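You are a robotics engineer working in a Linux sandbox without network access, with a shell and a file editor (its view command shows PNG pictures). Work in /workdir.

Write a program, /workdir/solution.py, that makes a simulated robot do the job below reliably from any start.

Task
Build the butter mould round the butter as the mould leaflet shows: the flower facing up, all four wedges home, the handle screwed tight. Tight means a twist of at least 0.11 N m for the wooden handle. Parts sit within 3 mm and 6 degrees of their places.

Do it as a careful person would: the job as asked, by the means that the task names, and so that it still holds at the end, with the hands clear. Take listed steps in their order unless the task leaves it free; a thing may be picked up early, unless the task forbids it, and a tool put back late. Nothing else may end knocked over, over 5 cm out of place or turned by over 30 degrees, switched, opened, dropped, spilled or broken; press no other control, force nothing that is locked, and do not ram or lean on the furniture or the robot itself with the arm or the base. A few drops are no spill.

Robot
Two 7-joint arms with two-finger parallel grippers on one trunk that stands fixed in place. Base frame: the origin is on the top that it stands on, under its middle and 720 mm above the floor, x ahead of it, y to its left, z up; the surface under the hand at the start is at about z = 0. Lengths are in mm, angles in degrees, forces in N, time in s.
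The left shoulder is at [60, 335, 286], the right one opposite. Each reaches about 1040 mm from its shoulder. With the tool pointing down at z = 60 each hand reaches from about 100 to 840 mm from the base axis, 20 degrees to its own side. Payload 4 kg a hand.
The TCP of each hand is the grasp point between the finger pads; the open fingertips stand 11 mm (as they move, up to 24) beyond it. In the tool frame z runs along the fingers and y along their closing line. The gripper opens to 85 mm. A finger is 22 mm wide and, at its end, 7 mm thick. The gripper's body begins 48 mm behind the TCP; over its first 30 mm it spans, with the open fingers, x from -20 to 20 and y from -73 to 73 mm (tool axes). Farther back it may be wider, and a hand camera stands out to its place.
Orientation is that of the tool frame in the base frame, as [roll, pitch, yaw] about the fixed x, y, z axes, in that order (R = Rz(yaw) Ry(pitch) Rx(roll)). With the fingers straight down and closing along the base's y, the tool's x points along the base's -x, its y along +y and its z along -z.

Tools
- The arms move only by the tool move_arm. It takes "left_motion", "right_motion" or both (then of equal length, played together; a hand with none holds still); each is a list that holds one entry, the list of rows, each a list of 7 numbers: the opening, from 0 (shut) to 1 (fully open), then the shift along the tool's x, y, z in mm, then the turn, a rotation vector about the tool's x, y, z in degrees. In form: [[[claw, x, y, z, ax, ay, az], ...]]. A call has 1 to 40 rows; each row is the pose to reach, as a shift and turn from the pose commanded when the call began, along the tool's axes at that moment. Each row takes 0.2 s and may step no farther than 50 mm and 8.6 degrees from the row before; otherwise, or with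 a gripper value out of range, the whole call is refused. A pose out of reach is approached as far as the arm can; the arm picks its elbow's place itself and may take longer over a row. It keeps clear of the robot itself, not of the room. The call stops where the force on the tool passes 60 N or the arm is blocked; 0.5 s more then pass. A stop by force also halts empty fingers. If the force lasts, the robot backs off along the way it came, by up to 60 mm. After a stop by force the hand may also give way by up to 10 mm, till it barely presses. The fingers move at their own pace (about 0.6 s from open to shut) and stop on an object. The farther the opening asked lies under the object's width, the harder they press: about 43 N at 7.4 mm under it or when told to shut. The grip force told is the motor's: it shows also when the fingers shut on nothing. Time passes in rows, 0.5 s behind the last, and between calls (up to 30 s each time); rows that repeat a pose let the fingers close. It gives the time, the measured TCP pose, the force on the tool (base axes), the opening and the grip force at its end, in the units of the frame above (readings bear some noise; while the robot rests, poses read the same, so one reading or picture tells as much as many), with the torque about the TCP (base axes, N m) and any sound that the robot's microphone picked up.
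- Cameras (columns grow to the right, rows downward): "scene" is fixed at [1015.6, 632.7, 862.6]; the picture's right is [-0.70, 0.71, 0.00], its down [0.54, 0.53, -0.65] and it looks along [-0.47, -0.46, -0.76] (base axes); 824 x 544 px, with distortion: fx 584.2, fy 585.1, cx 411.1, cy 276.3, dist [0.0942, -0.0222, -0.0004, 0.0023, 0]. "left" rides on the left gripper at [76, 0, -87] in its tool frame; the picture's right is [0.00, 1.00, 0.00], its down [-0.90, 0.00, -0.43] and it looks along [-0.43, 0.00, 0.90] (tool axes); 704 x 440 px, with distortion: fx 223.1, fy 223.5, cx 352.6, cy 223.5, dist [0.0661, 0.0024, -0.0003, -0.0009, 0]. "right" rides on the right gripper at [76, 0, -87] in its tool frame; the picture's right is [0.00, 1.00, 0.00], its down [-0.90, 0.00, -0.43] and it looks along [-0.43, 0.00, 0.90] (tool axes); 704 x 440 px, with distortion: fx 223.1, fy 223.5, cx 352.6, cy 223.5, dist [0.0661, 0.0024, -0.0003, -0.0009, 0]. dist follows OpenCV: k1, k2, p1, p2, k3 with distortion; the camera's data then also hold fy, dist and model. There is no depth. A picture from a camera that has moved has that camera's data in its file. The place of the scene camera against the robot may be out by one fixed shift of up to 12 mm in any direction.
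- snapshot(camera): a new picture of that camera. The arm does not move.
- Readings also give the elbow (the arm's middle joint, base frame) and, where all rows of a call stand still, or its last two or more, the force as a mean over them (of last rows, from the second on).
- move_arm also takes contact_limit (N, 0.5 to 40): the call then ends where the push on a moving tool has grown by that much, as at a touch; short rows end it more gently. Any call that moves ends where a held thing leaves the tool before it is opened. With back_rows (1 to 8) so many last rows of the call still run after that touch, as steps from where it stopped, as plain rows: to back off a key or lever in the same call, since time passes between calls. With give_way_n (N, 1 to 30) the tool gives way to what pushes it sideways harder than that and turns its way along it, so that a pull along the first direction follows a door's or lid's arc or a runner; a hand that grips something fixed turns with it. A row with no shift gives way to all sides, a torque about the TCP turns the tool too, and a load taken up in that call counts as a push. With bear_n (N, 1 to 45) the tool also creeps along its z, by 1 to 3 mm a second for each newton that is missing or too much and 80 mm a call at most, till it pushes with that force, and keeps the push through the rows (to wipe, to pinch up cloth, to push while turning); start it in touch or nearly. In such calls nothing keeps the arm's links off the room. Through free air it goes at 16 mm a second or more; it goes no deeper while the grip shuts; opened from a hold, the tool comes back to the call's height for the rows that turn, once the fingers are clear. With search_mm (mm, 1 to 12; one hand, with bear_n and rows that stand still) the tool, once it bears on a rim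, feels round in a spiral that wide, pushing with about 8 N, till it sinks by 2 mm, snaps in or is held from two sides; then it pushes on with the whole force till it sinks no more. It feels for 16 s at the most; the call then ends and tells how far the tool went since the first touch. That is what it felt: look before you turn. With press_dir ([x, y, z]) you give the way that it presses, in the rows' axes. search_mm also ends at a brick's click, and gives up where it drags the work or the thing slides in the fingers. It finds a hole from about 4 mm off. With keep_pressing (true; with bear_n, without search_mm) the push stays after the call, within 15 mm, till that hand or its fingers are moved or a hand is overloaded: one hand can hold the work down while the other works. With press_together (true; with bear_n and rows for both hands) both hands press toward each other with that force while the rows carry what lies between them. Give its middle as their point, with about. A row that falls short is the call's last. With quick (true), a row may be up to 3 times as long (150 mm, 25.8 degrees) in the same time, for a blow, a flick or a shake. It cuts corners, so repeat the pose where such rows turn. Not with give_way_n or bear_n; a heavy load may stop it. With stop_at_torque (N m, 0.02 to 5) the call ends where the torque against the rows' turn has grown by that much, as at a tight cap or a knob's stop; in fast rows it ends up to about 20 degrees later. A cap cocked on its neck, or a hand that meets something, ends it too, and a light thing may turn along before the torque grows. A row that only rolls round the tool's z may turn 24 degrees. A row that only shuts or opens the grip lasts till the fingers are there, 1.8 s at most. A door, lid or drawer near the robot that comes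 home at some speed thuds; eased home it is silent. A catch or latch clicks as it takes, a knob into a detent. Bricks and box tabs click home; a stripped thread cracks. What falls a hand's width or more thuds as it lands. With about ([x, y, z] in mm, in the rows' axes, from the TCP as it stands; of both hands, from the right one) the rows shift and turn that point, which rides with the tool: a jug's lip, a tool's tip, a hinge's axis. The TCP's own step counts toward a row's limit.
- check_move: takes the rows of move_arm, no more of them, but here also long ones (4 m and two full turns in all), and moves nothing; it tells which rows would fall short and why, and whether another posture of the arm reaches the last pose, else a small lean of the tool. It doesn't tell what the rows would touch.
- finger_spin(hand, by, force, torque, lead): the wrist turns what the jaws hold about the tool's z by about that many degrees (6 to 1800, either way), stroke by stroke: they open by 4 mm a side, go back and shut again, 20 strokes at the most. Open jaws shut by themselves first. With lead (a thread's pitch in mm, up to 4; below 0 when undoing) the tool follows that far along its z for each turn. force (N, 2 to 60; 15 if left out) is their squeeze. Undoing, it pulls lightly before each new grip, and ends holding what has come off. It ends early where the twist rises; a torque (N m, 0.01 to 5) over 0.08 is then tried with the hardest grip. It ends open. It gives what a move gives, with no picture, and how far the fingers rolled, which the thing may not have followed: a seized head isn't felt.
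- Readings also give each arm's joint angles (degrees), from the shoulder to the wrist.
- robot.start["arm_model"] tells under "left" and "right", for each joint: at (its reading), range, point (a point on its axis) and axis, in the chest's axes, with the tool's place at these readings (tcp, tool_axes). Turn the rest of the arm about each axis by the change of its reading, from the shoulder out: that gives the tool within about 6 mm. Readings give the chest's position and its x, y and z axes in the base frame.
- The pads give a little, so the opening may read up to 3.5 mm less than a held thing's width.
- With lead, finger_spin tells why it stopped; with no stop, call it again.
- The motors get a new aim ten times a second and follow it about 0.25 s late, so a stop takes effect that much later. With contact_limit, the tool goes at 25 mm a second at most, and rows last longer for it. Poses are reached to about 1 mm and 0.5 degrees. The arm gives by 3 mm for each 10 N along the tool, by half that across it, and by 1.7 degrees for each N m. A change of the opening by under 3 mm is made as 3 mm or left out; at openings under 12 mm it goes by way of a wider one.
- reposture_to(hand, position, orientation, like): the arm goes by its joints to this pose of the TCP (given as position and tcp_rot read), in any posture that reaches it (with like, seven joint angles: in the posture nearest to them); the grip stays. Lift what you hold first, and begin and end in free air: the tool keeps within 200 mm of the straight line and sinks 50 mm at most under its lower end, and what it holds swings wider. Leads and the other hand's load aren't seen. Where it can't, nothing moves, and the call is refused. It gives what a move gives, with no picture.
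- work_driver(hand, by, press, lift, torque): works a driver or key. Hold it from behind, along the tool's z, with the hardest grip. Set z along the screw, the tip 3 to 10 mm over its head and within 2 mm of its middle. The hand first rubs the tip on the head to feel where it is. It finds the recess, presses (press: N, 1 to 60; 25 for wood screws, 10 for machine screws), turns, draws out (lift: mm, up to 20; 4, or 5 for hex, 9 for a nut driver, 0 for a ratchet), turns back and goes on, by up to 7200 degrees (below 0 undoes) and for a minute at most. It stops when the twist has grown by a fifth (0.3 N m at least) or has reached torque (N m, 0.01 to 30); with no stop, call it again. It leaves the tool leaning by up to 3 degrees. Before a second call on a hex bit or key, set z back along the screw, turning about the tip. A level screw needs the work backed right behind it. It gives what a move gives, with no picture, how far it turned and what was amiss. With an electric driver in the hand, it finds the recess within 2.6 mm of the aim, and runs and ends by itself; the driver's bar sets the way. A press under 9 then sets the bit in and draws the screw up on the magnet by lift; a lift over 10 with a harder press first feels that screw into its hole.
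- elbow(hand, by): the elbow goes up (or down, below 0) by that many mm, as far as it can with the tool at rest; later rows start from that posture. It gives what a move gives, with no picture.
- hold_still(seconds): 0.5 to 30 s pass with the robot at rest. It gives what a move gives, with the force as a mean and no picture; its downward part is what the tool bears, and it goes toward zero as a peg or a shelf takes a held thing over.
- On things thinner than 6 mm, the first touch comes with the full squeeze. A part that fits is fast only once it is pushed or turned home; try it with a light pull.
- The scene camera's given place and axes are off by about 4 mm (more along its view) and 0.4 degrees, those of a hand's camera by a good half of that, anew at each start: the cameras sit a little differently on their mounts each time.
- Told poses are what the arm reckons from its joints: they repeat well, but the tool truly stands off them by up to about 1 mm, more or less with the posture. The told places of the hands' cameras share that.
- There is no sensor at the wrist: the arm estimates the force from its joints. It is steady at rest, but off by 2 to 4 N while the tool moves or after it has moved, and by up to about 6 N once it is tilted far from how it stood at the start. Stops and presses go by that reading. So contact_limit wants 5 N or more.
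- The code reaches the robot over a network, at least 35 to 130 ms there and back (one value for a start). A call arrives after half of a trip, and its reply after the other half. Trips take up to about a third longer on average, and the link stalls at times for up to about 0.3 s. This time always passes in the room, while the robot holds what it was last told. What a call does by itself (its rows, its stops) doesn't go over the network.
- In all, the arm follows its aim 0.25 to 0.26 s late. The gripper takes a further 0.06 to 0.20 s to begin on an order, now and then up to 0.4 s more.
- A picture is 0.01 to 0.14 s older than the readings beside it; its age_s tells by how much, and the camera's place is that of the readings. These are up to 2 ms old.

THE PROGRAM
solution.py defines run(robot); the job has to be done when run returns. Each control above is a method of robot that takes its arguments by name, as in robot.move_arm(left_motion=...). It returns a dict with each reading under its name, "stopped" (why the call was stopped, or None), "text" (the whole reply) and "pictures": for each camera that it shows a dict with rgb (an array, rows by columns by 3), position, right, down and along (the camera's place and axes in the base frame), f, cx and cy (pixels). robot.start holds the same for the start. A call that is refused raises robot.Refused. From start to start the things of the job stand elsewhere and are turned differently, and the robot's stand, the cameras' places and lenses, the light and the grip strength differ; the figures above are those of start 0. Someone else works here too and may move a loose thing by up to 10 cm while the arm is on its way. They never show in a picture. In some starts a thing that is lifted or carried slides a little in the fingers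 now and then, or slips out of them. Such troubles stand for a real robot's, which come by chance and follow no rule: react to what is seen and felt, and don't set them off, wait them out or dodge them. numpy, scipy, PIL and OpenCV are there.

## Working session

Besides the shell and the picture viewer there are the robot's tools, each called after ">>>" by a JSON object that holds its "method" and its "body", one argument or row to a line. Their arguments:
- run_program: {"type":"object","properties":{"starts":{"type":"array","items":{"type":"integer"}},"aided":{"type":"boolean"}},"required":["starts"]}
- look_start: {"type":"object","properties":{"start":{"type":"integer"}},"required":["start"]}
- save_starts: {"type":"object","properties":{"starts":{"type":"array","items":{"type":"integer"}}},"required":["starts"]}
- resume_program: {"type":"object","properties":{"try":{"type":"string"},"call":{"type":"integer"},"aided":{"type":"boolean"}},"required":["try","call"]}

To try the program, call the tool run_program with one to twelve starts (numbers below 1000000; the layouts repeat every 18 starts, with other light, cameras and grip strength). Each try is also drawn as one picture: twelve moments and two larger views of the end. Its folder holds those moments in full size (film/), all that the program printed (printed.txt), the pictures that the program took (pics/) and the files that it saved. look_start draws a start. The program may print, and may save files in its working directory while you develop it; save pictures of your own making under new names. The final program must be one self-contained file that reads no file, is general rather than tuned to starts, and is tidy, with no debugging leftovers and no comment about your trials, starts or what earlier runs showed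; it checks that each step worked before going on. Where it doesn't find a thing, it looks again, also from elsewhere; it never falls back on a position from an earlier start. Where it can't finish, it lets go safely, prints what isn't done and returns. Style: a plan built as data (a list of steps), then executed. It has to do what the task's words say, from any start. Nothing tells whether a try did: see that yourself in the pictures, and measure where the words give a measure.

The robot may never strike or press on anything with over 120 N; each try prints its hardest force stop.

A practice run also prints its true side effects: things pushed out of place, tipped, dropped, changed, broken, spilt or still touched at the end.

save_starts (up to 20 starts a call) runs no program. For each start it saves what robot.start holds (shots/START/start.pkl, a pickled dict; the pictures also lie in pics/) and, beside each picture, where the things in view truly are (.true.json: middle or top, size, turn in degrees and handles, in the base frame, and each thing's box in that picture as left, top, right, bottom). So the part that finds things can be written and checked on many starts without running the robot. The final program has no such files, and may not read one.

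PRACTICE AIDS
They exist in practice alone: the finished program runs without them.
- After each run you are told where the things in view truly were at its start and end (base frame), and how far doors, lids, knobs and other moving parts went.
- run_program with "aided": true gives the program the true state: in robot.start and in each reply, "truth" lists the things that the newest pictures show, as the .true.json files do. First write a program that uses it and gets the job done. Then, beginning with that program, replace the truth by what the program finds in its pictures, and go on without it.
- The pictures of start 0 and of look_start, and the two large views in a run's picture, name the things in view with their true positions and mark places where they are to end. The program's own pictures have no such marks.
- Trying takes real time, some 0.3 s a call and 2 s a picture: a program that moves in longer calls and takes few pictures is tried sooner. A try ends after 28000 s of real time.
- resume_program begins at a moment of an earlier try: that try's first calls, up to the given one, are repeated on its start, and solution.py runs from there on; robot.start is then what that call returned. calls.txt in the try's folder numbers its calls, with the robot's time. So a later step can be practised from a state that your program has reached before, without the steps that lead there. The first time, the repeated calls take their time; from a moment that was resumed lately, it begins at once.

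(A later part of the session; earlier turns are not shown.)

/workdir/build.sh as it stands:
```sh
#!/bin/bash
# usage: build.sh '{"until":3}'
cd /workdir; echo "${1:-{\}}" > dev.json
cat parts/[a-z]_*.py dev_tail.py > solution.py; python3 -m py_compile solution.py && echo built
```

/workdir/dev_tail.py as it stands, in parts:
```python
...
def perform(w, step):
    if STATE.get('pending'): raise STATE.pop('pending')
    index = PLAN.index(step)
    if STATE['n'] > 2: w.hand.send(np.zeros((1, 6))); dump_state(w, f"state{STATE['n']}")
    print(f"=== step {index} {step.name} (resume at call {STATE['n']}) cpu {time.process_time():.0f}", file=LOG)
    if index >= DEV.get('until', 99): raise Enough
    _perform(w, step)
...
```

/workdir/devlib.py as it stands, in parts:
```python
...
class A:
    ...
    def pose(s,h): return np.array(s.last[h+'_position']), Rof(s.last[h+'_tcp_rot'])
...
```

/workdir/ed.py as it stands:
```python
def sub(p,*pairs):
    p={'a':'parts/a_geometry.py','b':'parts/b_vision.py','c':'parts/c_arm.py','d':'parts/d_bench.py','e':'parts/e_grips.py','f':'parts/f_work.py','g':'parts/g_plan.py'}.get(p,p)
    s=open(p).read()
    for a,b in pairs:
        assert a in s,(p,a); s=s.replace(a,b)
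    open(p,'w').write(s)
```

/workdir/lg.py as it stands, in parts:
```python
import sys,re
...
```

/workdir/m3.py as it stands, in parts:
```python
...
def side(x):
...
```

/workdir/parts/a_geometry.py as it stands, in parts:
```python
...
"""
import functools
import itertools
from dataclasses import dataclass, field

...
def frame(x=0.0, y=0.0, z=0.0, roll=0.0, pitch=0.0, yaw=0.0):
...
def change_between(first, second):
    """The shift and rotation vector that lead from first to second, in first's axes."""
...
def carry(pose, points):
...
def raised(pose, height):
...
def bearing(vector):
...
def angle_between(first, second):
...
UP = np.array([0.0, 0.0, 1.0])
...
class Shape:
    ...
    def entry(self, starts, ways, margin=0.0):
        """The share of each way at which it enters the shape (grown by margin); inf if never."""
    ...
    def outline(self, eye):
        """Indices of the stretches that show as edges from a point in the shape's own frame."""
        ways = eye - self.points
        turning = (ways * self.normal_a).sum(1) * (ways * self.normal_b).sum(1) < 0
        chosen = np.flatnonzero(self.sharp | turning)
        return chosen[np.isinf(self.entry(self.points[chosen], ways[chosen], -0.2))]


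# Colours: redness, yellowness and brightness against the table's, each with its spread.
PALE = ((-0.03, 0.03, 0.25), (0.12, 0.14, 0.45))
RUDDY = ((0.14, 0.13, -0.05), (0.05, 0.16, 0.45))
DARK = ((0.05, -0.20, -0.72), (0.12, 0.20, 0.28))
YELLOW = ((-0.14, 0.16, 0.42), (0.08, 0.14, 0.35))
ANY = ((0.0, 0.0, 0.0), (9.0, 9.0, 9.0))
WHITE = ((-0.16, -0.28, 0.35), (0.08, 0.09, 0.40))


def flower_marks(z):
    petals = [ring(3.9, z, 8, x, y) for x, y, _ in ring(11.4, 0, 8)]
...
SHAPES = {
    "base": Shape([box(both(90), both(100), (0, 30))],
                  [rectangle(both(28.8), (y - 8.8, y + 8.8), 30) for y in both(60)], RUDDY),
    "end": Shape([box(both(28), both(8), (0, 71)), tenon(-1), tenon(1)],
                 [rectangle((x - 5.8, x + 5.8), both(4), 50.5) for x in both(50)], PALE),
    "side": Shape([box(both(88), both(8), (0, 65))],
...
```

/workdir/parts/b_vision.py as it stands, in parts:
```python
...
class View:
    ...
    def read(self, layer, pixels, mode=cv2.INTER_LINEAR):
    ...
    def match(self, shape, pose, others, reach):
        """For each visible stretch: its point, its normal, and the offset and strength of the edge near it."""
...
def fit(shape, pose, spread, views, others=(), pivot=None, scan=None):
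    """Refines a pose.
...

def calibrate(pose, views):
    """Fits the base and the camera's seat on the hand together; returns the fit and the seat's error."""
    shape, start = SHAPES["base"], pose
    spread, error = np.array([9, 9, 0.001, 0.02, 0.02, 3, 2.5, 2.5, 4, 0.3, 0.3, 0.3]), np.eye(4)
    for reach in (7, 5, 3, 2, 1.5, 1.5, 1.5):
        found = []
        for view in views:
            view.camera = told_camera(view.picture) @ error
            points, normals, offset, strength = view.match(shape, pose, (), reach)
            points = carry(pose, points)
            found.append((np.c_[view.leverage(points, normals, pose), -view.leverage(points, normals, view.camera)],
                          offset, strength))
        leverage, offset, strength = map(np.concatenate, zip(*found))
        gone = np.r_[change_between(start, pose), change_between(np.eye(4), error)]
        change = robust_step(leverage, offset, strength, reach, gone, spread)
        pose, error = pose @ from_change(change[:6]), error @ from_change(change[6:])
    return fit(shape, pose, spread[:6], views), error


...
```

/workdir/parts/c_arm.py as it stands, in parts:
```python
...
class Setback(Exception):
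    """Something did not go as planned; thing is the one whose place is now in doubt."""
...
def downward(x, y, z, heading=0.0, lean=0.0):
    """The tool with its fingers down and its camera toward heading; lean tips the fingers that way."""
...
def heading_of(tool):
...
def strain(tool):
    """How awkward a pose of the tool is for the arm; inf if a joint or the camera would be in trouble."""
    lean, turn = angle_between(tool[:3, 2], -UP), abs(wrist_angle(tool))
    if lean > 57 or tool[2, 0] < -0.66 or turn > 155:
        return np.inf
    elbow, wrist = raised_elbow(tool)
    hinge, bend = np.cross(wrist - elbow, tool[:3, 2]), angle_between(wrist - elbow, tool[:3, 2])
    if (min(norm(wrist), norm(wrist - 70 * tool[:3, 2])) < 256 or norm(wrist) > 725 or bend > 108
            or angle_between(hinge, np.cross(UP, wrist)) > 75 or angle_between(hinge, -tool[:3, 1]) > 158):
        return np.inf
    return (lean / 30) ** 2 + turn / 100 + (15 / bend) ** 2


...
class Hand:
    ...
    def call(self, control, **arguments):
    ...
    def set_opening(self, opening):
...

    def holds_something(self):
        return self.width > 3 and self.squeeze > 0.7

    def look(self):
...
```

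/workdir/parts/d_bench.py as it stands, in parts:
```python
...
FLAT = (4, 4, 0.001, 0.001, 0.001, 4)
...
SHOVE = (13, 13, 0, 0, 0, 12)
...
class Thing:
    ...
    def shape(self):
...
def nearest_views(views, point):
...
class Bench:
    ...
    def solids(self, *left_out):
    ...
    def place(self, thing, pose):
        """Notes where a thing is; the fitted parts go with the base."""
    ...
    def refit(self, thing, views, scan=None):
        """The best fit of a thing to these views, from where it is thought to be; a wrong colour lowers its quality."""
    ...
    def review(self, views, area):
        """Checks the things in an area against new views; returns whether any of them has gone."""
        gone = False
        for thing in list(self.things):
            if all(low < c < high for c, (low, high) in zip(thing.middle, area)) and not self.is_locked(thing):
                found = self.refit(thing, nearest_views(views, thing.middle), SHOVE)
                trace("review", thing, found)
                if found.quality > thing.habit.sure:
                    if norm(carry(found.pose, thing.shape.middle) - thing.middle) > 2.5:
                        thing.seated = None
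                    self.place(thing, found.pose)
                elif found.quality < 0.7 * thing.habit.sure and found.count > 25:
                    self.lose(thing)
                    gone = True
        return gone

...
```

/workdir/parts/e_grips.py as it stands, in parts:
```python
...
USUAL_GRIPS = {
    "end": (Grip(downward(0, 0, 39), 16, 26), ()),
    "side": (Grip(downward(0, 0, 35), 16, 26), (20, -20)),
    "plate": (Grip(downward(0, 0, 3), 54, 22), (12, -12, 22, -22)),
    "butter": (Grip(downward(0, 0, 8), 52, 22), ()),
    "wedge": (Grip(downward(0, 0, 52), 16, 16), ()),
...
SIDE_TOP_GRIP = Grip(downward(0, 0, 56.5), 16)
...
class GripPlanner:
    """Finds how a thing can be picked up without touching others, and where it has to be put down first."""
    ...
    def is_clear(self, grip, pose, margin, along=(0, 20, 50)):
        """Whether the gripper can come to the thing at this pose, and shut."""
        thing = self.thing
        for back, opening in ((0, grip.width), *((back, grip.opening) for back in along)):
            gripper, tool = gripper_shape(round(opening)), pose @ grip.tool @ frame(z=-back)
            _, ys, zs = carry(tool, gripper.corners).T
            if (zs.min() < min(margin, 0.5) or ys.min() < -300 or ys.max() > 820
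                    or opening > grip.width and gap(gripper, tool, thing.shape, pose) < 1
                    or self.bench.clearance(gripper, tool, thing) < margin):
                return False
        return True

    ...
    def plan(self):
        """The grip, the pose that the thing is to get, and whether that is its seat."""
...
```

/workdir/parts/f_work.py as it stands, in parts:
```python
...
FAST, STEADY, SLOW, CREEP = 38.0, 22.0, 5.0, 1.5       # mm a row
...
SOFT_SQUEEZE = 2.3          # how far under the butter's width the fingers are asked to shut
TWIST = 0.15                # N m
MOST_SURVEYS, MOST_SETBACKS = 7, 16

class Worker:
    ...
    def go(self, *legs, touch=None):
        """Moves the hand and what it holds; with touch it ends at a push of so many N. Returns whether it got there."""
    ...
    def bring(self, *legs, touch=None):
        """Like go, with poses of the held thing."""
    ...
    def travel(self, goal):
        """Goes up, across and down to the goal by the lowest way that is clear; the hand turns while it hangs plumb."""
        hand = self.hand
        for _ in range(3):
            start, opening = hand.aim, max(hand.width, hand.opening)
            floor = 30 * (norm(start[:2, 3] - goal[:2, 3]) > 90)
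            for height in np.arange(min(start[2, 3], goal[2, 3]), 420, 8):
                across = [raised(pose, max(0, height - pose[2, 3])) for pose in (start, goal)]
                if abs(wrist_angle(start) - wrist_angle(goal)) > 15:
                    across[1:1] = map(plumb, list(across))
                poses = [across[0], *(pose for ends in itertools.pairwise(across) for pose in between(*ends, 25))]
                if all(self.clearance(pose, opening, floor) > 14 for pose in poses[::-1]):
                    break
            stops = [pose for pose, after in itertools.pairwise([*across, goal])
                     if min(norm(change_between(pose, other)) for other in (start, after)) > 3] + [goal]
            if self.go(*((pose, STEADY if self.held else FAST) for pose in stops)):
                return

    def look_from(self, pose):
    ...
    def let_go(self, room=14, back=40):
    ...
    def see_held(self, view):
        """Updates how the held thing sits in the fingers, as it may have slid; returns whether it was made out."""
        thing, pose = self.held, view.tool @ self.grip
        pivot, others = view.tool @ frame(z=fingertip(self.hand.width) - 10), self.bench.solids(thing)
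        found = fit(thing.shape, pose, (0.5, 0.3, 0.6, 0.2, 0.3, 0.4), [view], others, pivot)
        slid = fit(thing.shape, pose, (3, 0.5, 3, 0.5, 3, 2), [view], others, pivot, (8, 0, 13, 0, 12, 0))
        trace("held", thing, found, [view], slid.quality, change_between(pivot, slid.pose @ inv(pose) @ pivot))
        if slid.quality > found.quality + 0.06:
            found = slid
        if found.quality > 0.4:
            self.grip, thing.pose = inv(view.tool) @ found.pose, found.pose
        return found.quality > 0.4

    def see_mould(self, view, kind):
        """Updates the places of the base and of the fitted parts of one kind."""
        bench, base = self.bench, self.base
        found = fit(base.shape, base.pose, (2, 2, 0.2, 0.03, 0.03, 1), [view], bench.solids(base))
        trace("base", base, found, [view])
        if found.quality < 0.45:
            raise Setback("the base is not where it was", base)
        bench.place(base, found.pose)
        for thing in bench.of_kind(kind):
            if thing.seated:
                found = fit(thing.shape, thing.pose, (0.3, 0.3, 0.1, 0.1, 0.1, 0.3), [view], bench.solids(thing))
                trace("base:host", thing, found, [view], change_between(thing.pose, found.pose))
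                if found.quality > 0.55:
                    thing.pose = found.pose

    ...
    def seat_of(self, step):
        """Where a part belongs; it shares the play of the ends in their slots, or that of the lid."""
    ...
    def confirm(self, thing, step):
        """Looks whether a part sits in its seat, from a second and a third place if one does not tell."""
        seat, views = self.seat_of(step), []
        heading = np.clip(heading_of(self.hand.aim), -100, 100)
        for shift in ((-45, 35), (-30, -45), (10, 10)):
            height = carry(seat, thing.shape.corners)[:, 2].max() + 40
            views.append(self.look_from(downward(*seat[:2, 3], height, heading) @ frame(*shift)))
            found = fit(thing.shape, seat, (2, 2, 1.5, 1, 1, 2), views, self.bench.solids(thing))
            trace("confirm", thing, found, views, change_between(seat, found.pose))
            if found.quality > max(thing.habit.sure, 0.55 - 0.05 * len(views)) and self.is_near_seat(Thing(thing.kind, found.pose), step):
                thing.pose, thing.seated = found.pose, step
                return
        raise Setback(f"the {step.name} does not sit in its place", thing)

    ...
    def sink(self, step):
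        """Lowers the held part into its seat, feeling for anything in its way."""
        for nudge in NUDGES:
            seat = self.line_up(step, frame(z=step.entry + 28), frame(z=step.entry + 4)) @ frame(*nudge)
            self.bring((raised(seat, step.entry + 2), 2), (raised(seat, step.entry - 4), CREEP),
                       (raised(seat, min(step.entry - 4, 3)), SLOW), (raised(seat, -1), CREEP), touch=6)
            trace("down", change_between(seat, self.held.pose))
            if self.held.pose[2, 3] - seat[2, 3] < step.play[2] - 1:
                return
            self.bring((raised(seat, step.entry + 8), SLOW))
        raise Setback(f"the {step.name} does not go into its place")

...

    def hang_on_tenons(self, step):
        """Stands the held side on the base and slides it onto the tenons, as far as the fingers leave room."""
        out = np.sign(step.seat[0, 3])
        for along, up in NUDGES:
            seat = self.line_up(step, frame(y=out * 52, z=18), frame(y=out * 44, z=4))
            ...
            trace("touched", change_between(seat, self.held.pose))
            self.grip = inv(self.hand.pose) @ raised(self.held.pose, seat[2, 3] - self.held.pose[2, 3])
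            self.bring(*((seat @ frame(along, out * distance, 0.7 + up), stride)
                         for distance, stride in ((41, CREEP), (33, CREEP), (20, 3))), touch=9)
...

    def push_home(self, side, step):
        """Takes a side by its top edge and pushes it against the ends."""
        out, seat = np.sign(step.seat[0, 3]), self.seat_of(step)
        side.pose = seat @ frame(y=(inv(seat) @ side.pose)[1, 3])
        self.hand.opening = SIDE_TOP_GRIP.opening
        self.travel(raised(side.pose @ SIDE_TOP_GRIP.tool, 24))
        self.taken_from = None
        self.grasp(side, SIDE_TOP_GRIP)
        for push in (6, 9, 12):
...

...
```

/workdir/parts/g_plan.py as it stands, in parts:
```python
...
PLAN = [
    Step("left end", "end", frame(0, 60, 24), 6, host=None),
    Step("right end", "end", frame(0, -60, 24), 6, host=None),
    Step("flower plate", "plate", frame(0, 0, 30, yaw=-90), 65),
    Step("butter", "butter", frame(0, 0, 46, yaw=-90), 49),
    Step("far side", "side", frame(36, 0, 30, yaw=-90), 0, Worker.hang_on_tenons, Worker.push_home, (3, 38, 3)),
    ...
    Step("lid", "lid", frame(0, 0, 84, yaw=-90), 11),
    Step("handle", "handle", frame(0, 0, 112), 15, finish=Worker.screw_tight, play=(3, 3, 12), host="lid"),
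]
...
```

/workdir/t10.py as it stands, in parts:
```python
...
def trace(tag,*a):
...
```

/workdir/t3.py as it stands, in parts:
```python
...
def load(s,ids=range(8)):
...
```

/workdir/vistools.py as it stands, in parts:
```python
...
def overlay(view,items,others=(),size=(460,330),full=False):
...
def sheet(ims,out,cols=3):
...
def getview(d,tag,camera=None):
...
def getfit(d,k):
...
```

```bash
cd /workdir && for s in 0 2 3 4; do echo start $s; grep -E "^===|SETBACK" runs/018_start$s/log.txt | sed 's/=== step //; s/ (resume at call /@/; s/) cpu.*//; s/SETBACK/!/' | cut -c1-40 | tr '\n' ';'; echo; done; python3 lg.py 018_start2 11 11 -q | grep -E "review|confirm|found|hunt|spun" | head -30; python3 lg.py 018_start3 11 11 -q | grep -E "review|confirm|found|hunt|spun" | head -30
```

```text
start 0
0 left end@1;1 right end@44;2 flower plate@62;3 butter@81;4 far side@100;5 near side@125;  ! the near side does not sit in its pl;4 far side@169;5 near side@178;6 far left wedge@187;7 far right wedge@205;8 near left wedge@223;9 near right wedge@243;10 lid@261;11 handle@279;  ! the arm was stopped in row 7 (left h;11 handle@295;  ! the arm was stopped in row 8 (left h;11 handle@312;9 near right wedge@355;
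start 2
0 left end@1;1 right end@43;2 flower plate@61;3 butter@79;4 far side@98;5 near side@123;6 far left wedge@148;7 far right wedge@170;8 near left wedge@188;9 near right wedge@208;  ! the base is not where it was@219;9 near right wedge@234;  ! the base is not where it was@262;9 near right wedge@277;  ! the base is not where it was@315;9 near right wedge@330;10 lid@365;11 handle@383;8 near left wedge@427;
start 3
0 left end@1;1 right end@44;2 flower plate@62;3 butter@80;4 far side@102;5 near side@127;6 far left wedge@152;7 far right wedge@170;8 near left wedge@188;9 near right wedge@206;10 lid@226;11 handle@244;  ! the arm was stopped in row 3 (left h;11 handle@262;8 near left wedge@307;9 near right wedge@331;
start 4
0 left end@1;1 right end@43;2 flower plate@61;3 butter@80;4 far side@99;5 near side@124;6 far left wedge@149;7 far right wedge@169;8 near left wedge@187;9 near right wedge@211;10 lid@235;11 handle@253;
 spun: None [500. 200.2 158.6 179.8 0.5 130.]
 spun: the twist at the wrist rose to the torque asked for [499.5 200.6 158.6 -179.4 0.4 -124.9]
 confirm: handle terr=5.1 q=0.59 l=59 n=50 [500.8 201.5 112.6 0.6 -1.4 0.3] [0.4 2.2 1. 0.6 -1.4 0.2] fit#139
 review: wedge terr=1.6 q=0.52 l=0 n=162 [552.3 259.9 44.3 -0.0 0.0 0.0]
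 review: wedge terr=3.6 q=0.64 l=81 n=151 [450.2 262.9 43.5 0.0 -0.1 0.8]
 review: wedge terr=2.3 q=0.58 l=49 n=158 [551.0 139.4 44.3 0.1 -0.0 1.5]
 review: handle terr=2.2 q=0.59 l=43 n=263 [499.5 200.6 113.9 -0.0 0.0 3.4]
 review: wedge terr=3.7 q=0.59 l=54 n=142 [449.2 140.6 44.1 -0. -0.0 -3.8]
 review: base terr=0.7 q=0.51 l=46 n=667 [500.9 200. -0.3 -0. 0. 0.0]
 review: handle terr=1.0 q=0.77 l=72 n=297 [635.6 278.3 14.8 -28.1 84.6 -93.4]
 review: wedge terr=1.7 q=0.67 l=60 n=135 [551.6 260.7 43.4 2.6 -2.5 -4.9]
 review: wedge terr=1.7 q=0.75 l=0 n=64 [548.5 138.3 43.6 0.3 0.1 0.3]
 spun: None [501.8 202.1 162.1 -179.8 0.2 130.]
 spun: the twist at the wrist rose to the torque asked for [500.8 202.6 162.2 -179.7 -0.1 -126.3]
 confirm: handle terr=6.9 q=0.34 l=34 n=52 [499.8 199.9 113.2 -0.8 0.6 0.0] [-0.0 1.2 1.5 -0.7 0.5 -0.0] fit#117
 confirm: handle terr=6.9 q=0.68 l=70 n=112 [500.0 200.2 114.4 -1.0 -0.0 -0.2] [0.1 1.5 2.7 -1.0 -0.1 -0.2] fit#118
 review: base terr=1.3 q=0.71 l=76 n=609 [499.1 198.9 -0.2 -0.0 0.0 0.1]
 review: handle terr=1.8 q=0.74 l=64 n=281 [499.8 201.2 114.3 -0.0 0.0 2.1]
 review: wedge terr=2.7 q=0.70 l=67 n=142 [448.5 261.7 44.4 0.3 0.2 -1.8]
 review: wedge terr=4.0 q=0.68 l=72 n=145 [449.5 144.3 45.0 3.5 -1.0 -4.2]
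 review: wedge terr=3.1 q=0.57 l=73 n=179 [550.4 259.5 44.4 -0. 0.0 -1.8]
 review: wedge terr=2.8 q=0.66 l=60 n=174 [549.4 138.7 44.2 0.3 0.2 -4.1]
```

```bash
cd /workdir && cat vis.py && python3 - <<'E'
from ed import sub
sub('a',('''import functools
import itertools
''','''import copy
import functools
import itertools
'''),
('''        return chosen[np.isinf(self.entry(self.points[chosen], ways[chosen], -0.2))]

''','''        return chosen[np.isinf(self.entry(self.points[chosen], ways[chosen], -0.2))]

    def joined_by(self, parts):
        """This shape with others, each given with its pose, fixed to it."""
        whole, parts = copy.copy(self), [(self, np.eye(4)), *parts]
        whole.pieces = [planes @ inv(pose) for shape, pose in parts for planes in shape.pieces]
        whole.points = np.vstack([carry(pose, shape.points) for shape, pose in parts])
        whole.sharp = np.concatenate([shape.sharp for shape, _ in parts])
        whole.spans, whole.normal_a, whole.normal_b = np.concatenate(
            [np.array([shape.spans, shape.normal_a, shape.normal_b]) @ pose[:3, :3].T for shape, pose in parts], 1)
        return whole

'''))
E
cat > t20.py <<'E'
from vis import *
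import glob,time
rng=np.random.default_rng(0)
for d in sys.argv[1:]:
    rows=[]
    for fn in sorted(glob.glob(f'runs/{d}/fits/*.pkl')):
        raw=pickle.load(open(fn,'rb'))
        if raw['tag'] not in('base','confirm'): continue
        f=getfit(d,int(fn[-7:-4])); V=f['V'][-1:]
        if raw['tag']=='base': bp=raw['prior']; oth=raw['others']
        else:
            bp=[p for k,p in raw['others'] if k=='base'][0]; oth=[(k,p) for k,p in raw['others'] if k!='base']+[(raw['kind']+'!',raw['pose'])]
        seated=[(k,p) for k,p in oth if any(st.kind==k and norm((bp@st.seat)[:3,3]-p[:3,3])<3.5 for st in PLAN)]
        rest=[(SHAPES[k.strip('!')],p) for k,p in oth if not any(p is q for _,q in seated)]
        whole=SHAPES['base'].joined_by([(SHAPES[k],inv(bp)@p) for k,p in seated])
        sp=(2,2,0.2,0.03,0.03,1)
        t0=time.time()
        a=fit(SHAPES['base'],bp,sp,V,rest+[(SHAPES[k],p) for k,p in seated])
        b=fit(whole,bp,sp,V,rest); t1=time.time()
        off=bp@frame(*rng.uniform(-9,9,2),yaw=rng.uniform(-3,3))
        c=fit(whole,off,sp,V,rest,scan=(10,10,0,0,0,4))
        ang=rng.uniform(0,6.3); far=bp@frame(30*np.cos(ang),30*np.sin(ang))
        e=fit(whole,far,sp,V,rest,scan=(10,10,0,0,0,4))
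        rows.append((len(seated),raw['tag'][0]=='c',a.quality,b.quality,b.count,norm(change_between(a.pose,b.pose)[:2]),norm(change_between(b.pose,c.pose)[:2]),c.quality,e.quality,t1-t0,*(a.pose[:2,3]-[500,200]),*(b.pose[:2,3]-[500,200])))
    r=np.array(rows); np.set_printoptions(precision=2,suppress=True,linewidth=200)
    print(d,len(r),'qbase min/med',r[:,2].min().round(2),np.median(r[:,2]).round(2),'qwhole',r[:,3].min().round(2),np.median(r[:,3]).round(2),'wrong max/med',r[:,8].max().round(2),np.median(r[:,8]).round(2),'a-b',np.median(r[:,5]).round(2),r[:,5].max().round(2),'recaptured',(r[:,6]<1).mean().round(2),'t',r[:,9].mean().round(2),'sd',r[:,10:].std(0))
    print(r[(r[:,6]>1)|(r[:,3]<0.55)][:,:9])
E
python3 t20.py 018_start2 018_start3 018_start4
```

```text
import pickle,time,sys,os
exec(''.join(open(f'/workdir/parts/{n}').read() for n in sorted(os.listdir('/workdir/parts')) if n.endswith('.py')))
exec(open('/workdir/vistools.py').read())
def trace(*a): pass
018_start2 47 qbase min/med 0.39 0.66 qwhole 0.34 0.6 wrong max/med 0.53 0.19 a-b 0.17 1.47 recaptured 1.0 t 0.22 sd [0.25 0.35 0.24 0.15]
[[  8.     0.     0.57   0.5  556.     0.17   0.     0.5    0.22]
 [  8.     0.     0.7    0.48 547.     0.25   0.01   0.48   0.3 ]
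 [  8.     1.     0.49   0.44 381.     0.82   0.02   0.44   0.19]
 [  9.     0.     0.39   0.53 614.     0.34   0.01   0.53   0.17]
 [  9.     0.     0.39   0.54 588.     0.29   0.03   0.54   0.25]
 [  9.     0.     0.46   0.52 595.     0.18   0.01   0.53   0.22]
 [  9.     0.     0.42   0.47 641.     0.35   0.01   0.47   0.14]
 [  9.     0.     0.51   0.54 595.     0.2    0.07   0.54   0.19]
 [  9.     0.     0.61   0.49 581.     0.16   0.11   0.5    0.18]
 [ 10.     0.     0.61   0.51 387.     0.19   0.01   0.52   0.2 ]
 [ 10.     0.     0.66   0.51 396.     0.11   0.01   0.51   0.22]
 [ 10.     1.     0.52   0.51 518.     0.3    0.1    0.5    0.13]
 [ 11.     1.     0.48   0.34 526.     0.38   0.19   0.35   0.13]
 [ 11.     0.     0.54   0.4  586.     0.11   0.01   0.41   0.17]
 [ 11.     0.     0.59   0.42 512.     0.26   0.02   0.41   0.15]
 [ 11.     1.     0.68   0.45 329.     0.23   0.07   0.44   0.19]
 [ 11.     1.     0.66   0.46 403.     0.77   0.07   0.44   0.18]]
018_start3 46 qbase min/med 0.51 0.75 qwhole 0.45 0.7 wrong max/med 0.56 0.22 a-b 0.14 2.49 recaptured 1.0 t 0.23 sd [0.34 0.5  0.32 0.28]
[[ 11.     1.     0.71   0.47 519.     1.36   0.02   0.47   0.18]
 [ 11.     1.     0.69   0.45 538.     0.65   0.74   0.43   0.23]
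 [ 10.     0.     0.6    0.48 510.     0.48   0.06   0.49   0.22]
 [ 10.     0.     0.51   0.52 434.     0.17   0.01   0.52   0.14]
 [ 10.     0.     0.64   0.51 506.     0.09   0.15   0.5    0.2 ]
 [ 10.     0.     0.69   0.52 440.     0.45   0.03   0.53   0.25]
 [ 11.     0.     0.65   0.52 560.     0.1    0.02   0.52   0.31]
 [ 11.     0.     0.76   0.5  479.     0.39   0.13   0.52   0.3 ]]
018_start4 41 qbase min/med 0.51 0.72 qwhole 0.49 0.65 wrong max/med 0.57 0.22 a-b 0.12 1.66 recaptured 1.0 t 0.22 sd [0.29 0.34 0.29 0.3 ]
[[ 11.     1.     0.65   0.49 516.     0.08   0.04   0.49   0.38]]
```

```bash
cd /workdir && cat vistools.py | head -60 && cat > t21.py <<'E'
from vis import *
ims=[]
for d,n in (('018_start2',91),('018_start2',142)):
    f=getfit(d,n); v=f['V'][0]
    near=[(s,p) for s,p in f['solids'] if norm(p[:2,3]-[500,200])<90]+[(f['shape'],f['pose'])]
    ims.append(overlay(v,near,near,(704*1,440*1),True))
    ims.append(overlay(v,[],near,(704*1,440*1),True))
sheet(ims,'v/h.png',2)
E
python3 t21.py
```

```text
import pickle,time,sys
np.set_printoptions(precision=2,suppress=True,linewidth=200)
NAME={'end':'mould end','side':'mould side','wedge':'locking wedge','plate':'flower plate','butter':'cold butter block','lid':'mould lid','handle':'wooden handle','rack':'butter board','board':'mould wall board','base':'mould base','leaflet':'mould leaflet'}
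def loadview(f,err=np.eye(4),h='left'):
    d=pickle.load(open(f,'rb')); r=d['read']
    return View(d['pic'],frame(*r[h+'_position'],*r[h+'_tcp_rot']),told_camera(d['pic'])@err,gripper_shape(r[h+'_gripper_width']))
def desc(T): return np.r_[T[:3,3],Rotation.from_matrix(T[:3,:3]).as_euler('xyz',degrees=True)]
def terr(kind,pose,truth):
    c=carry(pose,SHAPES[kind].middle)
    return min([norm(c-np.array(t['centre'])) for t in truth if t['name']==NAME[kind]]+[999])
def overlay(view,items,others=(),size=(460,330),full=False):
    L=[]
    for shape,pose in items:
        pts,n,off,st=view.match(shape,pose,[o for o in others if o[1] is not pose],2)
        L+=list(zip(view.pixels(carry(pose,pts)),n,off,st))
    u=np.array([l[0] for l in L]) if L and not full else np.array([[0,0],[703,439]])
    lo=np.maximum(u.min(0)-20,0).astype(int); hi=(u.max(0)+20).astype(int)
    c=view.picture['rgb'][lo[1]:hi[1],lo[0]:hi[0],::-1]; sc=min(size[0]/c.shape[1],size[1]/c.shape[0],5)
    c=cv2.resize(c,None,fx=sc,fy=sc,interpolation=cv2.INTER_CUBIC)
    for a,n,off,st in L:
        A=(a-lo+.5)*sc-.5; t=np.array([n[1],-n[0]])*2
        cv2.line(c,tuple(((A-t)*16).astype(int)),tuple(((A+t)*16).astype(int)),(255,128,0) if st<.3 else (0,255,0) if abs(off)<.7 else (255,0,255),1,cv2.LINE_AA,4)
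    return cv2.copyMakeBorder(c,0,max(0,size[1]+2-c.shape[0]),0,max(0,size[0]+2-c.shape[1]),0)[:size[1]+2,:size[0]+2]
def sheet(ims,out,cols=3):
    ims=list(ims)
    while len(ims)%cols: ims.append(ims[0]*0)
    cv2.imwrite(out,np.vstack([np.hstack(ims[j:j+cols]) for j in range(0,len(ims),cols)]))
def getview(d,tag,camera=None):
    v=pickle.load(open(f'/workdir/runs/{d}/views/{tag:03d}.pkl','rb'))
    v['pic']['rgb']=cv2.imdecode(v['pic']['rgb'],1)[...,::-1].copy()
    V=View(v['pic'],v['tool'],v['camera'] if camera is None else camera,gripper_shape(v['width'])); V.truth=v['truth']; V.width=v['width']; V.tag=tag
    return V
def getfit(d,k):
    f=pickle.load(open(f'/workdir/runs/{d}/fits/{k:03d}.pkl','rb'))
    f['V']=[getview(d,t,c) for t,c in zip(f['views'],f['cameras'])]
    f['solids']=[(SHAPES[k],p) for k,p in f['others']]; f['shape']=SHAPES[f['kind']]
    return f
```

View /workdir/v/h.png

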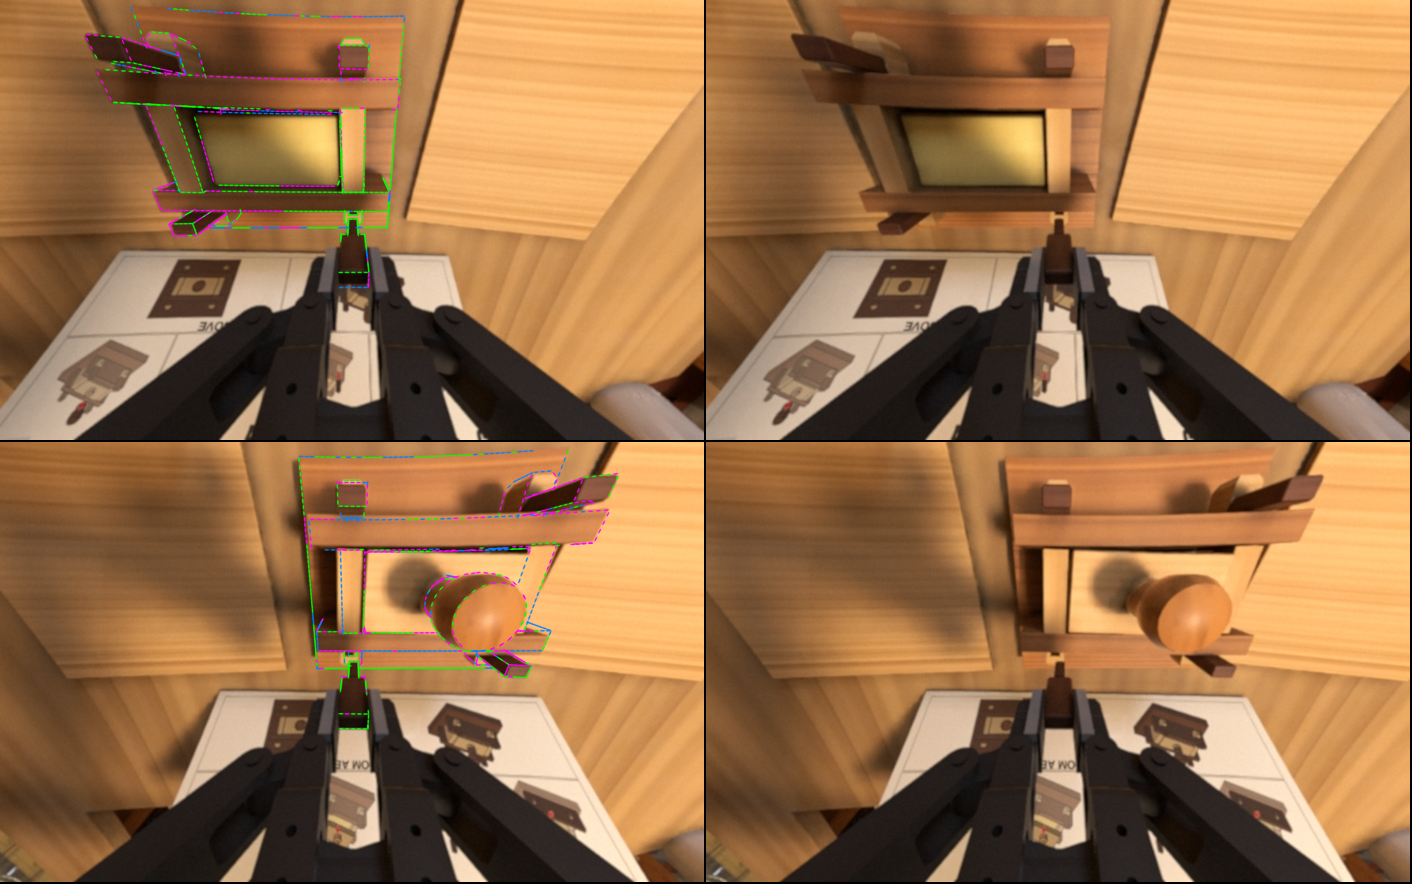

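```bash
cd /workdir && cat > fin.py <<'E'
# final deviations from the last four views
from vis import *
import glob
for d in sys.argv[1:]:
    fs=sorted(glob.glob(f'runs/{d}/views/*.pkl'),key=lambda f:int(os.path.basename(f)[:-4]))[-4:]
    V=[getview(d,int(os.path.basename(f)[:-4])) for f in fs]
    b=[t for t in V[-1].truth if t['name']=='mould base']
    bp=frame(*b[0]['centre'][:2],yaw=b[0]['yaw']-90) if b else frame(500,200)
    S=[(SHAPES[st.kind],bp@st.seat) for st in PLAN]
    bp=fit(SHAPES['base'],bp,FLAT,V,S).pose
    S=[(SHAPES[st.kind],bp@st.seat) for st in PLAN]; out=[]
    for rnd in range(2):
        out=[]
        for i,st in enumerate(PLAN):
            if st.kind in('plate','butter'): continue
            f=fit(S[i][0],S[i][1],(1.5,1.5,1,.5,.5,1.5),V,[s for j,s in enumerate(S) if j!=i]+[(SHAPES['base'],bp)])
            S[i]=(S[i][0],f.pose); dv=(inv(bp)@f.pose)[:3,3]-st.seat[:3,3]; c=change_between(bp@st.seat,f.pose)
            out.append(f"{st.kind[0]}({dv[0]:.1f},{dv[1]:.1f},{dv[2]:.1f},{c[5]:.1f}° q{f.quality:.2f})")
    print(d,*out)
E
python3 fin.py 018_start0 018_start2 018_start3 018_start4
```

```text
018_start0 e(0.6,0.1,0.4,-0.8° q0.82) e(-0.6,0.3,0.5,-0.8° q0.83) s(0.9,0.8,0.2,-1.1° q0.76) s(-1.5,1.8,0.4,-0.8° q0.73) w(1.2,-0.1,0.6,0.3° q0.68) w(-0.4,0.4,0.6,-0.1° q0.72) w(0.8,1.8,0.2,-1.0° q0.78) w(-1.1,1.0,-0.0,-1.5° q0.75) l(-0.1,1.8,0.6,-2.0° q0.79) h(-0.3,1.7,2.4,0.2° q0.69)
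018_start2 e(0.8,-0.6,0.0,-0.6° q0.67) e(-0.6,-0.5,0.6,-0.8° q0.65) s(1.5,-0.8,-0.1,-0.8° q0.72) s(-1.3,0.4,-0.4,-1.1° q0.59) w(1.2,-1.7,-0.5,1.0° q0.64) w(-0.5,-0.9,0.1,0.8° q0.63) w(1.6,-0.5,-0.7,-0.2° q0.66) w(-1.0,0.1,-0.4,-3.3° q0.64) l(-0.3,-0.5,0.2,-1.6° q0.76) h(-0.7,-0.7,2.0,0.3° q0.64)
018_start3 e(0.9,0.3,1.0,-0.6° q0.77) e(0.1,0.8,0.8,-0.2° q0.86) s(1.1,0.9,0.2,-0.9° q0.83) s(0.2,1.9,0.6,-0.3° q0.74) w(0.6,0.0,-0.1,-0.1° q0.74) w(-1.2,0.8,0.5,-0.7° q0.66) w(2.6,1.4,0.5,-1.4° q0.71) w(1.1,1.0,0.4,-2.0° q0.72) l(1.3,1.8,1.3,-1.4° q0.78) h(0.8,1.8,2.4,0.4° q0.73)
018_start4 e(0.8,-0.2,0.2,-0.4° q0.77) e(0.8,0.2,0.9,-0.6° q0.74) s(1.8,0.7,0.5,-0.5° q0.69) s(-1.7,0.8,-0.7,-0.2° q0.73) w(1.0,0.2,-0.0,0.7° q0.71) w(0.8,0.1,0.1,-1.2° q0.61) w(0.4,0.2,-0.5,-2.6° q0.74) w(0.6,0.8,-0.0,-2.0° q0.68) l(2.1,0.7,0.9,-1.5° q0.70) h(1.6,0.1,2.3,-0.1° q0.54)
```

```bash
cd /workdir && python3 - <<'E'
import re,glob,numpy as np
for d in sorted(glob.glob('runs/01[68]_start*')):
    out=[]
    for l in open(d+'/log.txt'):
        m=re.match(r'#(\d+) .* p=\[(.*?)\] r=\[(.*?)\].*sag=(\S+),j=\[(.*?)\]',l)
        if m:
            j=list(map(int,m[5].split())); e=np.radians(90-j[1]); c=130/np.cos(np.radians(j[0]))*np.sin(e)+21*np.cos(e)
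            out.append((round(c),int(m[1]),m[2],m[3],m[4],j[:2]))
    print(d); 
    last=-9
    for o in sorted([o for o in out if o[0]<85],key=lambda o:o[1]):
        if o[1]-last>6: print('  ',o)
        last=o[1]
    print('  max sag',max((int(o[4]),o[1]) for o in out))
E
for s in 0 2 3 4; do python3 lg.py 018_start$s 11 11 -q | grep -B1 "down:" | tail -2; done
```

```text
runs/016_start1
   (84, 267, '516.1 493.6 77.5', '-179.8 37.4 -63.2', '92', [32, 65])
  max sag (290, 284)
runs/018_start0
   (79, 131, '598.7 -92.1 69.2', '-179.8 0.2 -106.0', '6', [32, 67])
   (41, 282, '657.3 324.6 93.3', '-167.0 26.2 -4.4', '-3', [7, 81])
   (44, 298, '648.8 318.5 89.5', '-153.5 25.5 3.1', '-5', [13, 80])
   (43, 315, '653.4 326.3 85.3', '-167.4 26.9 -4.6', '-5', [7, 80])
  max sag (83, 340)
runs/018_start2
   (84, 384, '718.5 284.2 85.5', '179.9 0.0 71.8', '1', [8, 60])
  max sag (67, 412)
runs/018_start3
   (83, 133, '599.8 -77.1 69.7', '179.9 0.0 -92.0', '4', [31, 65])
   (50, 247, '661.2 219.1 130.4', '-179.6 34.7 -65.1', '-14', [22, 78])
   (50, 265, '660.9 220.2 135.9', '-179.9 34.4 -65.3', '-15', [22, 78])
  max sag (136, 275)
runs/018_start4
   (83, 130, '610.0 -53.2 69.8', '-179.7 0.2 -88.2', '5', [28, 64])
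   (81, 264, '494.0 517.6 91.6', '179.9 -56.1 126.8', '11', [13, 62])
  max sag (68, 283)
#339 move 17 {cl: 6} p=[494.9 200.2 165.5] F=[-1.5 1.2 0.6] w=35.5 g=42.5 TOUCH@12
 down: [0.3 -0.2 8.3 0.0 0.2 0.1]
#411 move 15 {cl: 6} p=[501.4 198.7 164.3] F=[1.1 -2.9 0.6] w=35.6 g=35.7 TOUCH@11
 down: [0.4 -0.1 7.0 0.0 -0.0 0.0]
#289 move 17 {cl: 6} p=[500.9 198.8 166.0] F=[0.0 1.0 3.2] w=35.5 g=32.2 TOUCH@13
 down: [0.9 -0.2 8.2 0.0 -0.0 -0.1]
#282 move 15 {cl: 6} p=[500.7 199.6 165.4] F=[0.0 0.6 1.3] w=35.5 g=36.4 TOUCH@10
 down: [0.1 -0.3 7.5 0.0 -0.0 -0.0]
```

```bash
cd /workdir && python3 - <<'E'
from ed import sub
sub('c',('''    """How awkward a pose of the tool is for the arm; inf if a joint or the camera would be in trouble."""''',
'''    """How awkward a pose of the tool is; inf if a joint is at its end, or the camera or the elbow hangs low."""'''),
('''or norm(wrist) > 725 or bend > 108
''','''or norm(wrist) > 725 or bend > 108 or elbow[2] < 0.43 * elbow[0]
'''))
sub('e',('''        thing = self.thing
        for back, opening in''','''        thing = self.thing
        if strain(pose @ grip.tool @ frame(z=-along[-1] - 20)) == np.inf:
            return False
        for back, opening in'''))
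sub('d',('''                found = self.refit(thing, nearest_views(views, thing.middle), SHOVE)
''','''                close = nearest_views(views, thing.middle)
                found = unless_beaten(self.refit(thing, close), self.refit(thing, close, SHOVE), 0.15)
'''),
('''                    if norm(carry(found.pose, thing.shape.middle) - thing.middle) > 2.5:
                        thing.seated = None
                    self.place(thing, found.pose)
''','''                    if not thing.seated or norm(carry(found.pose, thing.shape.middle) - thing.middle) > 3:
                        thing.seated = None
                        self.place(thing, found.pose)
'''),
('''        for thing in list(self.things):
            if all(''','''        for thing in sorted(self.things, key=lambda thing: thing.kind != "base"):
            if all('''))
sub('b',('''def calibrate(pose, views):''','''def unless_beaten(likely, other, lead):
    """The fit that was likelier beforehand, unless the other is better by this much."""
    return other if other.quality > likely.quality + lead else likely


def calibrate(pose, views):'''))
sub('f',('''        if slid.quality > found.quality + 0.06:
            found = slid
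''','''        found = unless_beaten(found, slid, 0.06)
'''),
('''    def see_mould(self, view, kind):
        """Updates the places of the base and of the fitted parts of one kind."""
        bench, base = self.bench, self.base
        found = fit(base.shape, base.pose, (2, 2, 0.2, 0.03, 0.03, 1), [view], bench.solids(base))
        trace("base", base, found, [view])
        if found.quality < 0.45:
            raise Setback("the base is not where it was", base)
''','''    def see_mould(self, view, kind=None):
        """Updates the place of the base with all that is fitted, and then those of the fitted parts of one kind."""
        bench, base = self.bench, self.base
        fitted = [thing for thing in bench.things if thing.seated]
        mould = base.shape.joined_by([(thing.shape, inv(base.pose) @ thing.pose) for thing in fitted])
        found = fit(mould, base.pose, (2, 2, 0.2, 0.03, 0.03, 1), [view], bench.solids(base, *fitted), scan=(12, 12, 0, 0, 0, 5))
        trace("base", base, found, [view])
        if found.quality < 0.33:
            raise Setback("the base is not where it was", base)
'''),
('''        seat, views = self.seat_of(step), []
        heading = np.clip(heading_of(self.hand.aim), -100, 100)
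''','''        seat, views = self.seat_of(step), []
        heading, thing.pose = np.clip(heading_of(self.hand.aim), -100, 100), seat
'''),
('''            found = fit(thing.shape, seat, (2, 2, 1.5, 1, 1, 2), views, self.bench.solids(thing))
''','''            self.see_mould(views[-1])
            seat, others = self.seat_of(step), self.bench.solids(thing)
            found = fit(thing.shape, seat, (2, 2, 1.5, 1, 1, 2), views, others)
'''),
('''                thing.pose, thing.seated = found.pose, step
''','''                thing.pose, thing.seated = fit(thing.shape, seat, (0.5, 0.5, 0.1, 0.05, 0.05, 0.5), views, others).pose, step
'''),
('''                       (raised(seat, min(step.entry - 4, 3)), SLOW), (raised(seat, -1), CREEP), touch=6)
''','''                       (raised(seat, min(step.entry - 4, 3)), np.clip(step.entry / 8, CREEP, SLOW)),
                       (raised(seat, -1), CREEP), touch=6)
'''),
('''            self.grip = inv(self.hand.pose) @ raised(self.held.pose, seat[2, 3] - self.held.pose[2, 3])
            self.bring(*(''','''            self.let_settle(seat[2, 3])
            self.bring(*('''),
('''    def hang_on_tenons(self, step):''','''    def let_settle(self, floor):
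        """Lets the held part stand level on the floor that it touches, and takes it again."""
        hand, thing, width = self.hand, self.held, self.hand.width
        hand.set_opening(width + 5)
        hand.set_opening(0)
        if abs(hand.width - width) > 2:
            raise Setback(f"the {thing.kind} has slipped", thing)
        level = frame(*thing.pose[:2, 3], floor, yaw=bearing(thing.pose[:, 0]))
        found = fit(thing.shape, level, (1, 0.3, 0.02, 0.02, 0.02, 0.3), [hand.look()], self.bench.solids(thing))
        trace("settled", thing, found, change_between(level, found.pose))
        self.grip, thing.pose = inv(hand.pose) @ found.pose, found.pose

    def hang_on_tenons(self, step):'''),
('''        out, seat = np.sign(step.seat[0, 3]), self.seat_of(step)
        side.pose = seat @ frame(y=(inv(seat) @ side.pose)[1, 3])
        self.hand.opening = SIDE_TOP_GRIP.opening
        self.travel(raised(side.pose @ SIDE_TOP_GRIP.tool, 24))
        self.taken_from = None
''','''        out, seat = np.sign(step.seat[0, 3]), self.seat_of(step)
        side.pose = seat @ frame(y=(inv(seat) @ side.pose)[1, 3])
        self.hand.opening, self.taken_from = SIDE_TOP_GRIP.opening, None
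        self.see_mould(self.look_from(raised(side.pose @ SIDE_TOP_GRIP.tool, 36)), step.host)
        seat = self.seat_of(step)
'''),
('''        hand = self.hand
        if not self.held:
            grip, upright = USUAL_GRIPS["handle"][0], frame(*handle.pose[:3, 3])
            hand.opening = grip.opening
            self.travel(raised(upright @ grip.tool, 48))
            self.go((upright @ grip.tool, SLOW), touch=8)
        self.held = None
        for _ in range(4):
            reply = hand.call(hand.robot.finger_spin, hand="left", by=1080, lead=2, torque=TWIST)
            hand.opening = hand.width
            trace("spun", hand.stopped, hand.pose)
            if "twist" in reply["text"]:
                return self.let_go(6, 45)
''','''        """Turns the handle down about the lid's own axis; at a second attempt it is loosened first."""
        hand, grip, again = self.hand, USUAL_GRIPS["handle"][0], not self.held
        height = (handle.pose @ grip.tool)[2, 3] if again else hand.pose[2, 3]
        tool = downward(*self.seat_of(step)[:2, 3], height, 0 if again else heading_of(hand.pose))
        self.held = None
        hand.set_opening(grip.width + 10)
        if again:
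            self.travel(raised(tool, 48))
        self.go((tool, SLOW), touch=8)
        if again:
            hand.spin(-400, lead=-PITCH)
        for _ in range(4):
            hand.spin(1200, lead=PITCH, torque=TWIST)
            trace("spun", hand.stopped, hand.pose)
            if "twist" in (hand.stopped or ""):
                return self.let_go(6, 45)
'''),
('''TWIST = 0.15                # N m
''','''TWIST, PITCH = 0.16, 2      # N m and mm, of the handle's thread
'''))
sub('c',('''    def holds_something(self):''','''    def spin(self, by, **options):
        self.call(self.robot.finger_spin, hand="left", by=by, **options)
        self.opening = self.width

    def holds_something(self):'''))
sub('g',('frame(0, 0, 112), 15, finish=Worker.screw_tight, play=(3, 3, 12)','frame(0, 0, 114), 13, finish=Worker.screw_tight, play=(3, 3, 10)'))
E
grep -n "spun\|fing" runs/018_start4/log.txt | cut -c1-520; ./build.sh '{"patience":4}'; python3 t10.py 2>&1 | tail -22
```

```text
470:#283 t=571.3 fing 0 {'hand': 'left' 'by': 1080 'lead': 2 'torque': 0.15} p=[503.1 199.8 161.5] r=[179.6 0.2 130.2] F=[-0.9 0.8 0.3] w=51.5 g=0.1 j7=175.5,-147,sag=68,j=[-20 45 -63 95 44 68]  fingers rolled: 950.0 strokes: 6
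471:  spun: None [503.1 199.8 161.5 179.6   0.2 130.2] 
472:#284 t=597.2 fing 0 {'hand': 'left' 'by': 1080 'lead': 2 'torque': 0.15} p=[502.7 200.7 161.8] r=[-179.8 0.0 -123.8] F=[0.7 1.2 0.1] w=51.5 g=0.0 j7=87.4,107,sag=17,j=[-7 34 -36 96 23 58] the twist at the wrist rose to the torque asked for fingers rolled: 120.0 strokes: 3 stopped: the twist at the wrist rose to the torque asked for
473:  spun: the twist at the wrist rose to the torque asked for [ 502.7  200.7  161.8 -179.8    0.  -123.8] 
built
```

```bash
cd /workdir && cat t10.py | head -50
```

```text
exec(open('vis.py').read())
def trace(tag,*a):
    if tag=='grip': print(f'   {a[0].kind[:4]} m={a[1]:.1f} o={a[3]:.0f} lean={angle_between(a[2][:3,2],-UP):.0f}->{angle_between(a[5][:3,2],-UP):.0f} wr={wrist_angle(a[2]):.0f}->{wrist_angle(a[5]):.0f} at {a[0].middle.round()} to {desc(a[4]).round()} {time.process_time()-t0:.0f}s')
for s in map(int,sys.argv[1:]):
    class R: start=pickle.load(open(f'shots/{s}/start.pkl','rb'))
    w=Worker(R,PLAN); b=w.bench; b.things=[Thing(k,p) for k,p in pickle.load(open(f'v/things{s}.pkl','rb'))]; b.lost=[]; w.base,=b.of_kind('base')
    print(s)
    for step in PLAN:
        th=w.part_for(step)
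        for _ in range(4):
            t0=time.process_time()
            if step.kind not in('handle','plate'):
                g,place,seat=GripPlanner(b,th,w.seat_of(step)).usual(2.0)
            else: g,place,seat=GripPlanner(b,th,w.seat_of(step)).plan()
            th.move_to(place)
            if seat: th.pose=w.seat_of(step); th.seated=step; break
```

```bash
cd /workdir && ls v/things* | tr '\n' ' ' && python3 - <<'E'
s=open('t10.py').read()
s=s.replace("""            if step.kind not in('handle','plate'):
                g,place,seat=GripPlanner(b,th,w.seat_of(step)).usual(2.0)
            else: g,place,seat=GripPlanner(b,th,w.seat_of(step)).plan()
""","""            g,place,seat=GripPlanner(b,th,w.seat_of(step)).plan()
""").replace("if tag=='grip':","if tag=='grip' and (a[0].kind=='handle' or a[1]<1.4 or angle_between(a[2][:3,2],-UP)>20):")
open('t10.py','w').write(s)
E
python3 t10.py 0 1 2 3 4 5 6 7 8 2>&1 | cut -c1-150
```

```text
v/things0.pkl v/things1.pkl v/things2.pkl v/things3.pkl v/things4.pkl v/things5.pkl v/things6.pkl v/things7.pkl v/things8.pkl 0
   hand m=1.4 o=72 lean=5->4 wr=-77->0 at [618. 346.  27.] to [474. 554.  26.  -0.  86. -65.] 8s
   hand m=1.4 o=56 lean=46->40 wr=-92->0 at [485. 530.  27.] to [ 450.  530.   10.    0.    0. -153.] 1s
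   hand m=1.4 o=60 lean=0->0 wr=27->-17 at [450. 530.  36.] to [500. 201. 114.  -0.   0.  -0.] 0s
1
   hand m=1.4 o=56 lean=30->56 wr=35->-92 at [473. 610.  17.] to [485. 530.  10.   0.   0. 115.] 1s
   hand m=1.4 o=60 lean=0->0 wr=25->-17 at [485. 530.  36.] to [500. 200. 114.  -0.  -0.   0.] 0s
2
   hand m=1.4 o=56 lean=47->40 wr=-73->89 at [703. 347.  17.] to [485. 530.  10.   0.   0. 115.] 1s
   hand m=1.4 o=60 lean=0->0 wr=25->-17 at [485. 530.  36.] to [500. 200. 114.  -0.  -0.  -0.] 0s
3
   hand m=1.4 o=56 lean=32->56 wr=56->80 at [647. 255.  17.] to [485. 495.  10.   0.   0. -69.] 1s
   hand m=1.4 o=60 lean=0->0 wr=21->-17 at [485. 495.  36.] to [499. 199. 114.  -0.   0.  -0.] 0s
4
   hand m=1.4 o=56 lean=31->56 wr=-152->-104 at [522. 608.  16.] to [485. 530.  10.   0.   0. 115.] 1s
   hand m=1.4 o=60 lean=0->0 wr=25->-17 at [485. 530.  36.] to [500. 200. 114.  -0.   0.  -0.] 0s
5
   hand m=1.4 o=72 lean=7->7 wr=-24->0 at [669. 434.  17.] to [474. 554.  26.  -0.  86. -65.] 8s
   hand m=1.4 o=56 lean=46->40 wr=-92->0 at [485. 530.  27.] to [ 450.  530.   10.    0.    0. -153.] 1s
   hand m=1.4 o=60 lean=0->0 wr=27->-17 at [450. 530.  36.] to [500. 200. 114.  -0.   0.  -0.] 0s
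6
   hand m=1.4 o=72 lean=7->7 wr=-49->0 at [427. 353.  27.] to [474. 554.  26.  -0.  86. -65.] 27s
   hand m=1.4 o=56 lean=46->40 wr=-92->0 at [485. 530.  27.] to [ 450.  530.   10.    0.    0. -153.] 1s
   hand m=1.4 o=60 lean=0->0 wr=27->-17 at [450. 530.  36.] to [500. 200. 114.  -0.  -0.   0.] 0s
7
   hand m=1.4 o=72 lean=14->7 wr=25->-0 at [399. 599.  20.] to [496. 506.  26.   0.  86. 115.] 7s
   hand m=1.4 o=56 lean=38->48 wr=-88->-91 at [485. 530.  27.] to [485. 530.  10.   0.   0. 115.] 1s
   hand m=1.4 o=60 lean=0->0 wr=25->-18 at [485. 530.  36.] to [501. 199. 114.   0.  -0.   0.] 0s
8
   hand m=1.4 o=72 lean=5->4 wr=58->-0 at [673. 557.  17.] to [496. 506.  26.   0.  86. 115.] 5s
   hand m=1.4 o=56 lean=38->48 wr=-88->-91 at [485. 530.  27.] to [485. 530.  10.   0.   0. 115.] 1s
   hand m=1.4 o=60 lean=0->0 wr=25->-17 at [485. 530.  36.] to [500. 200. 114.  -0.   0.   0.] 0s
```

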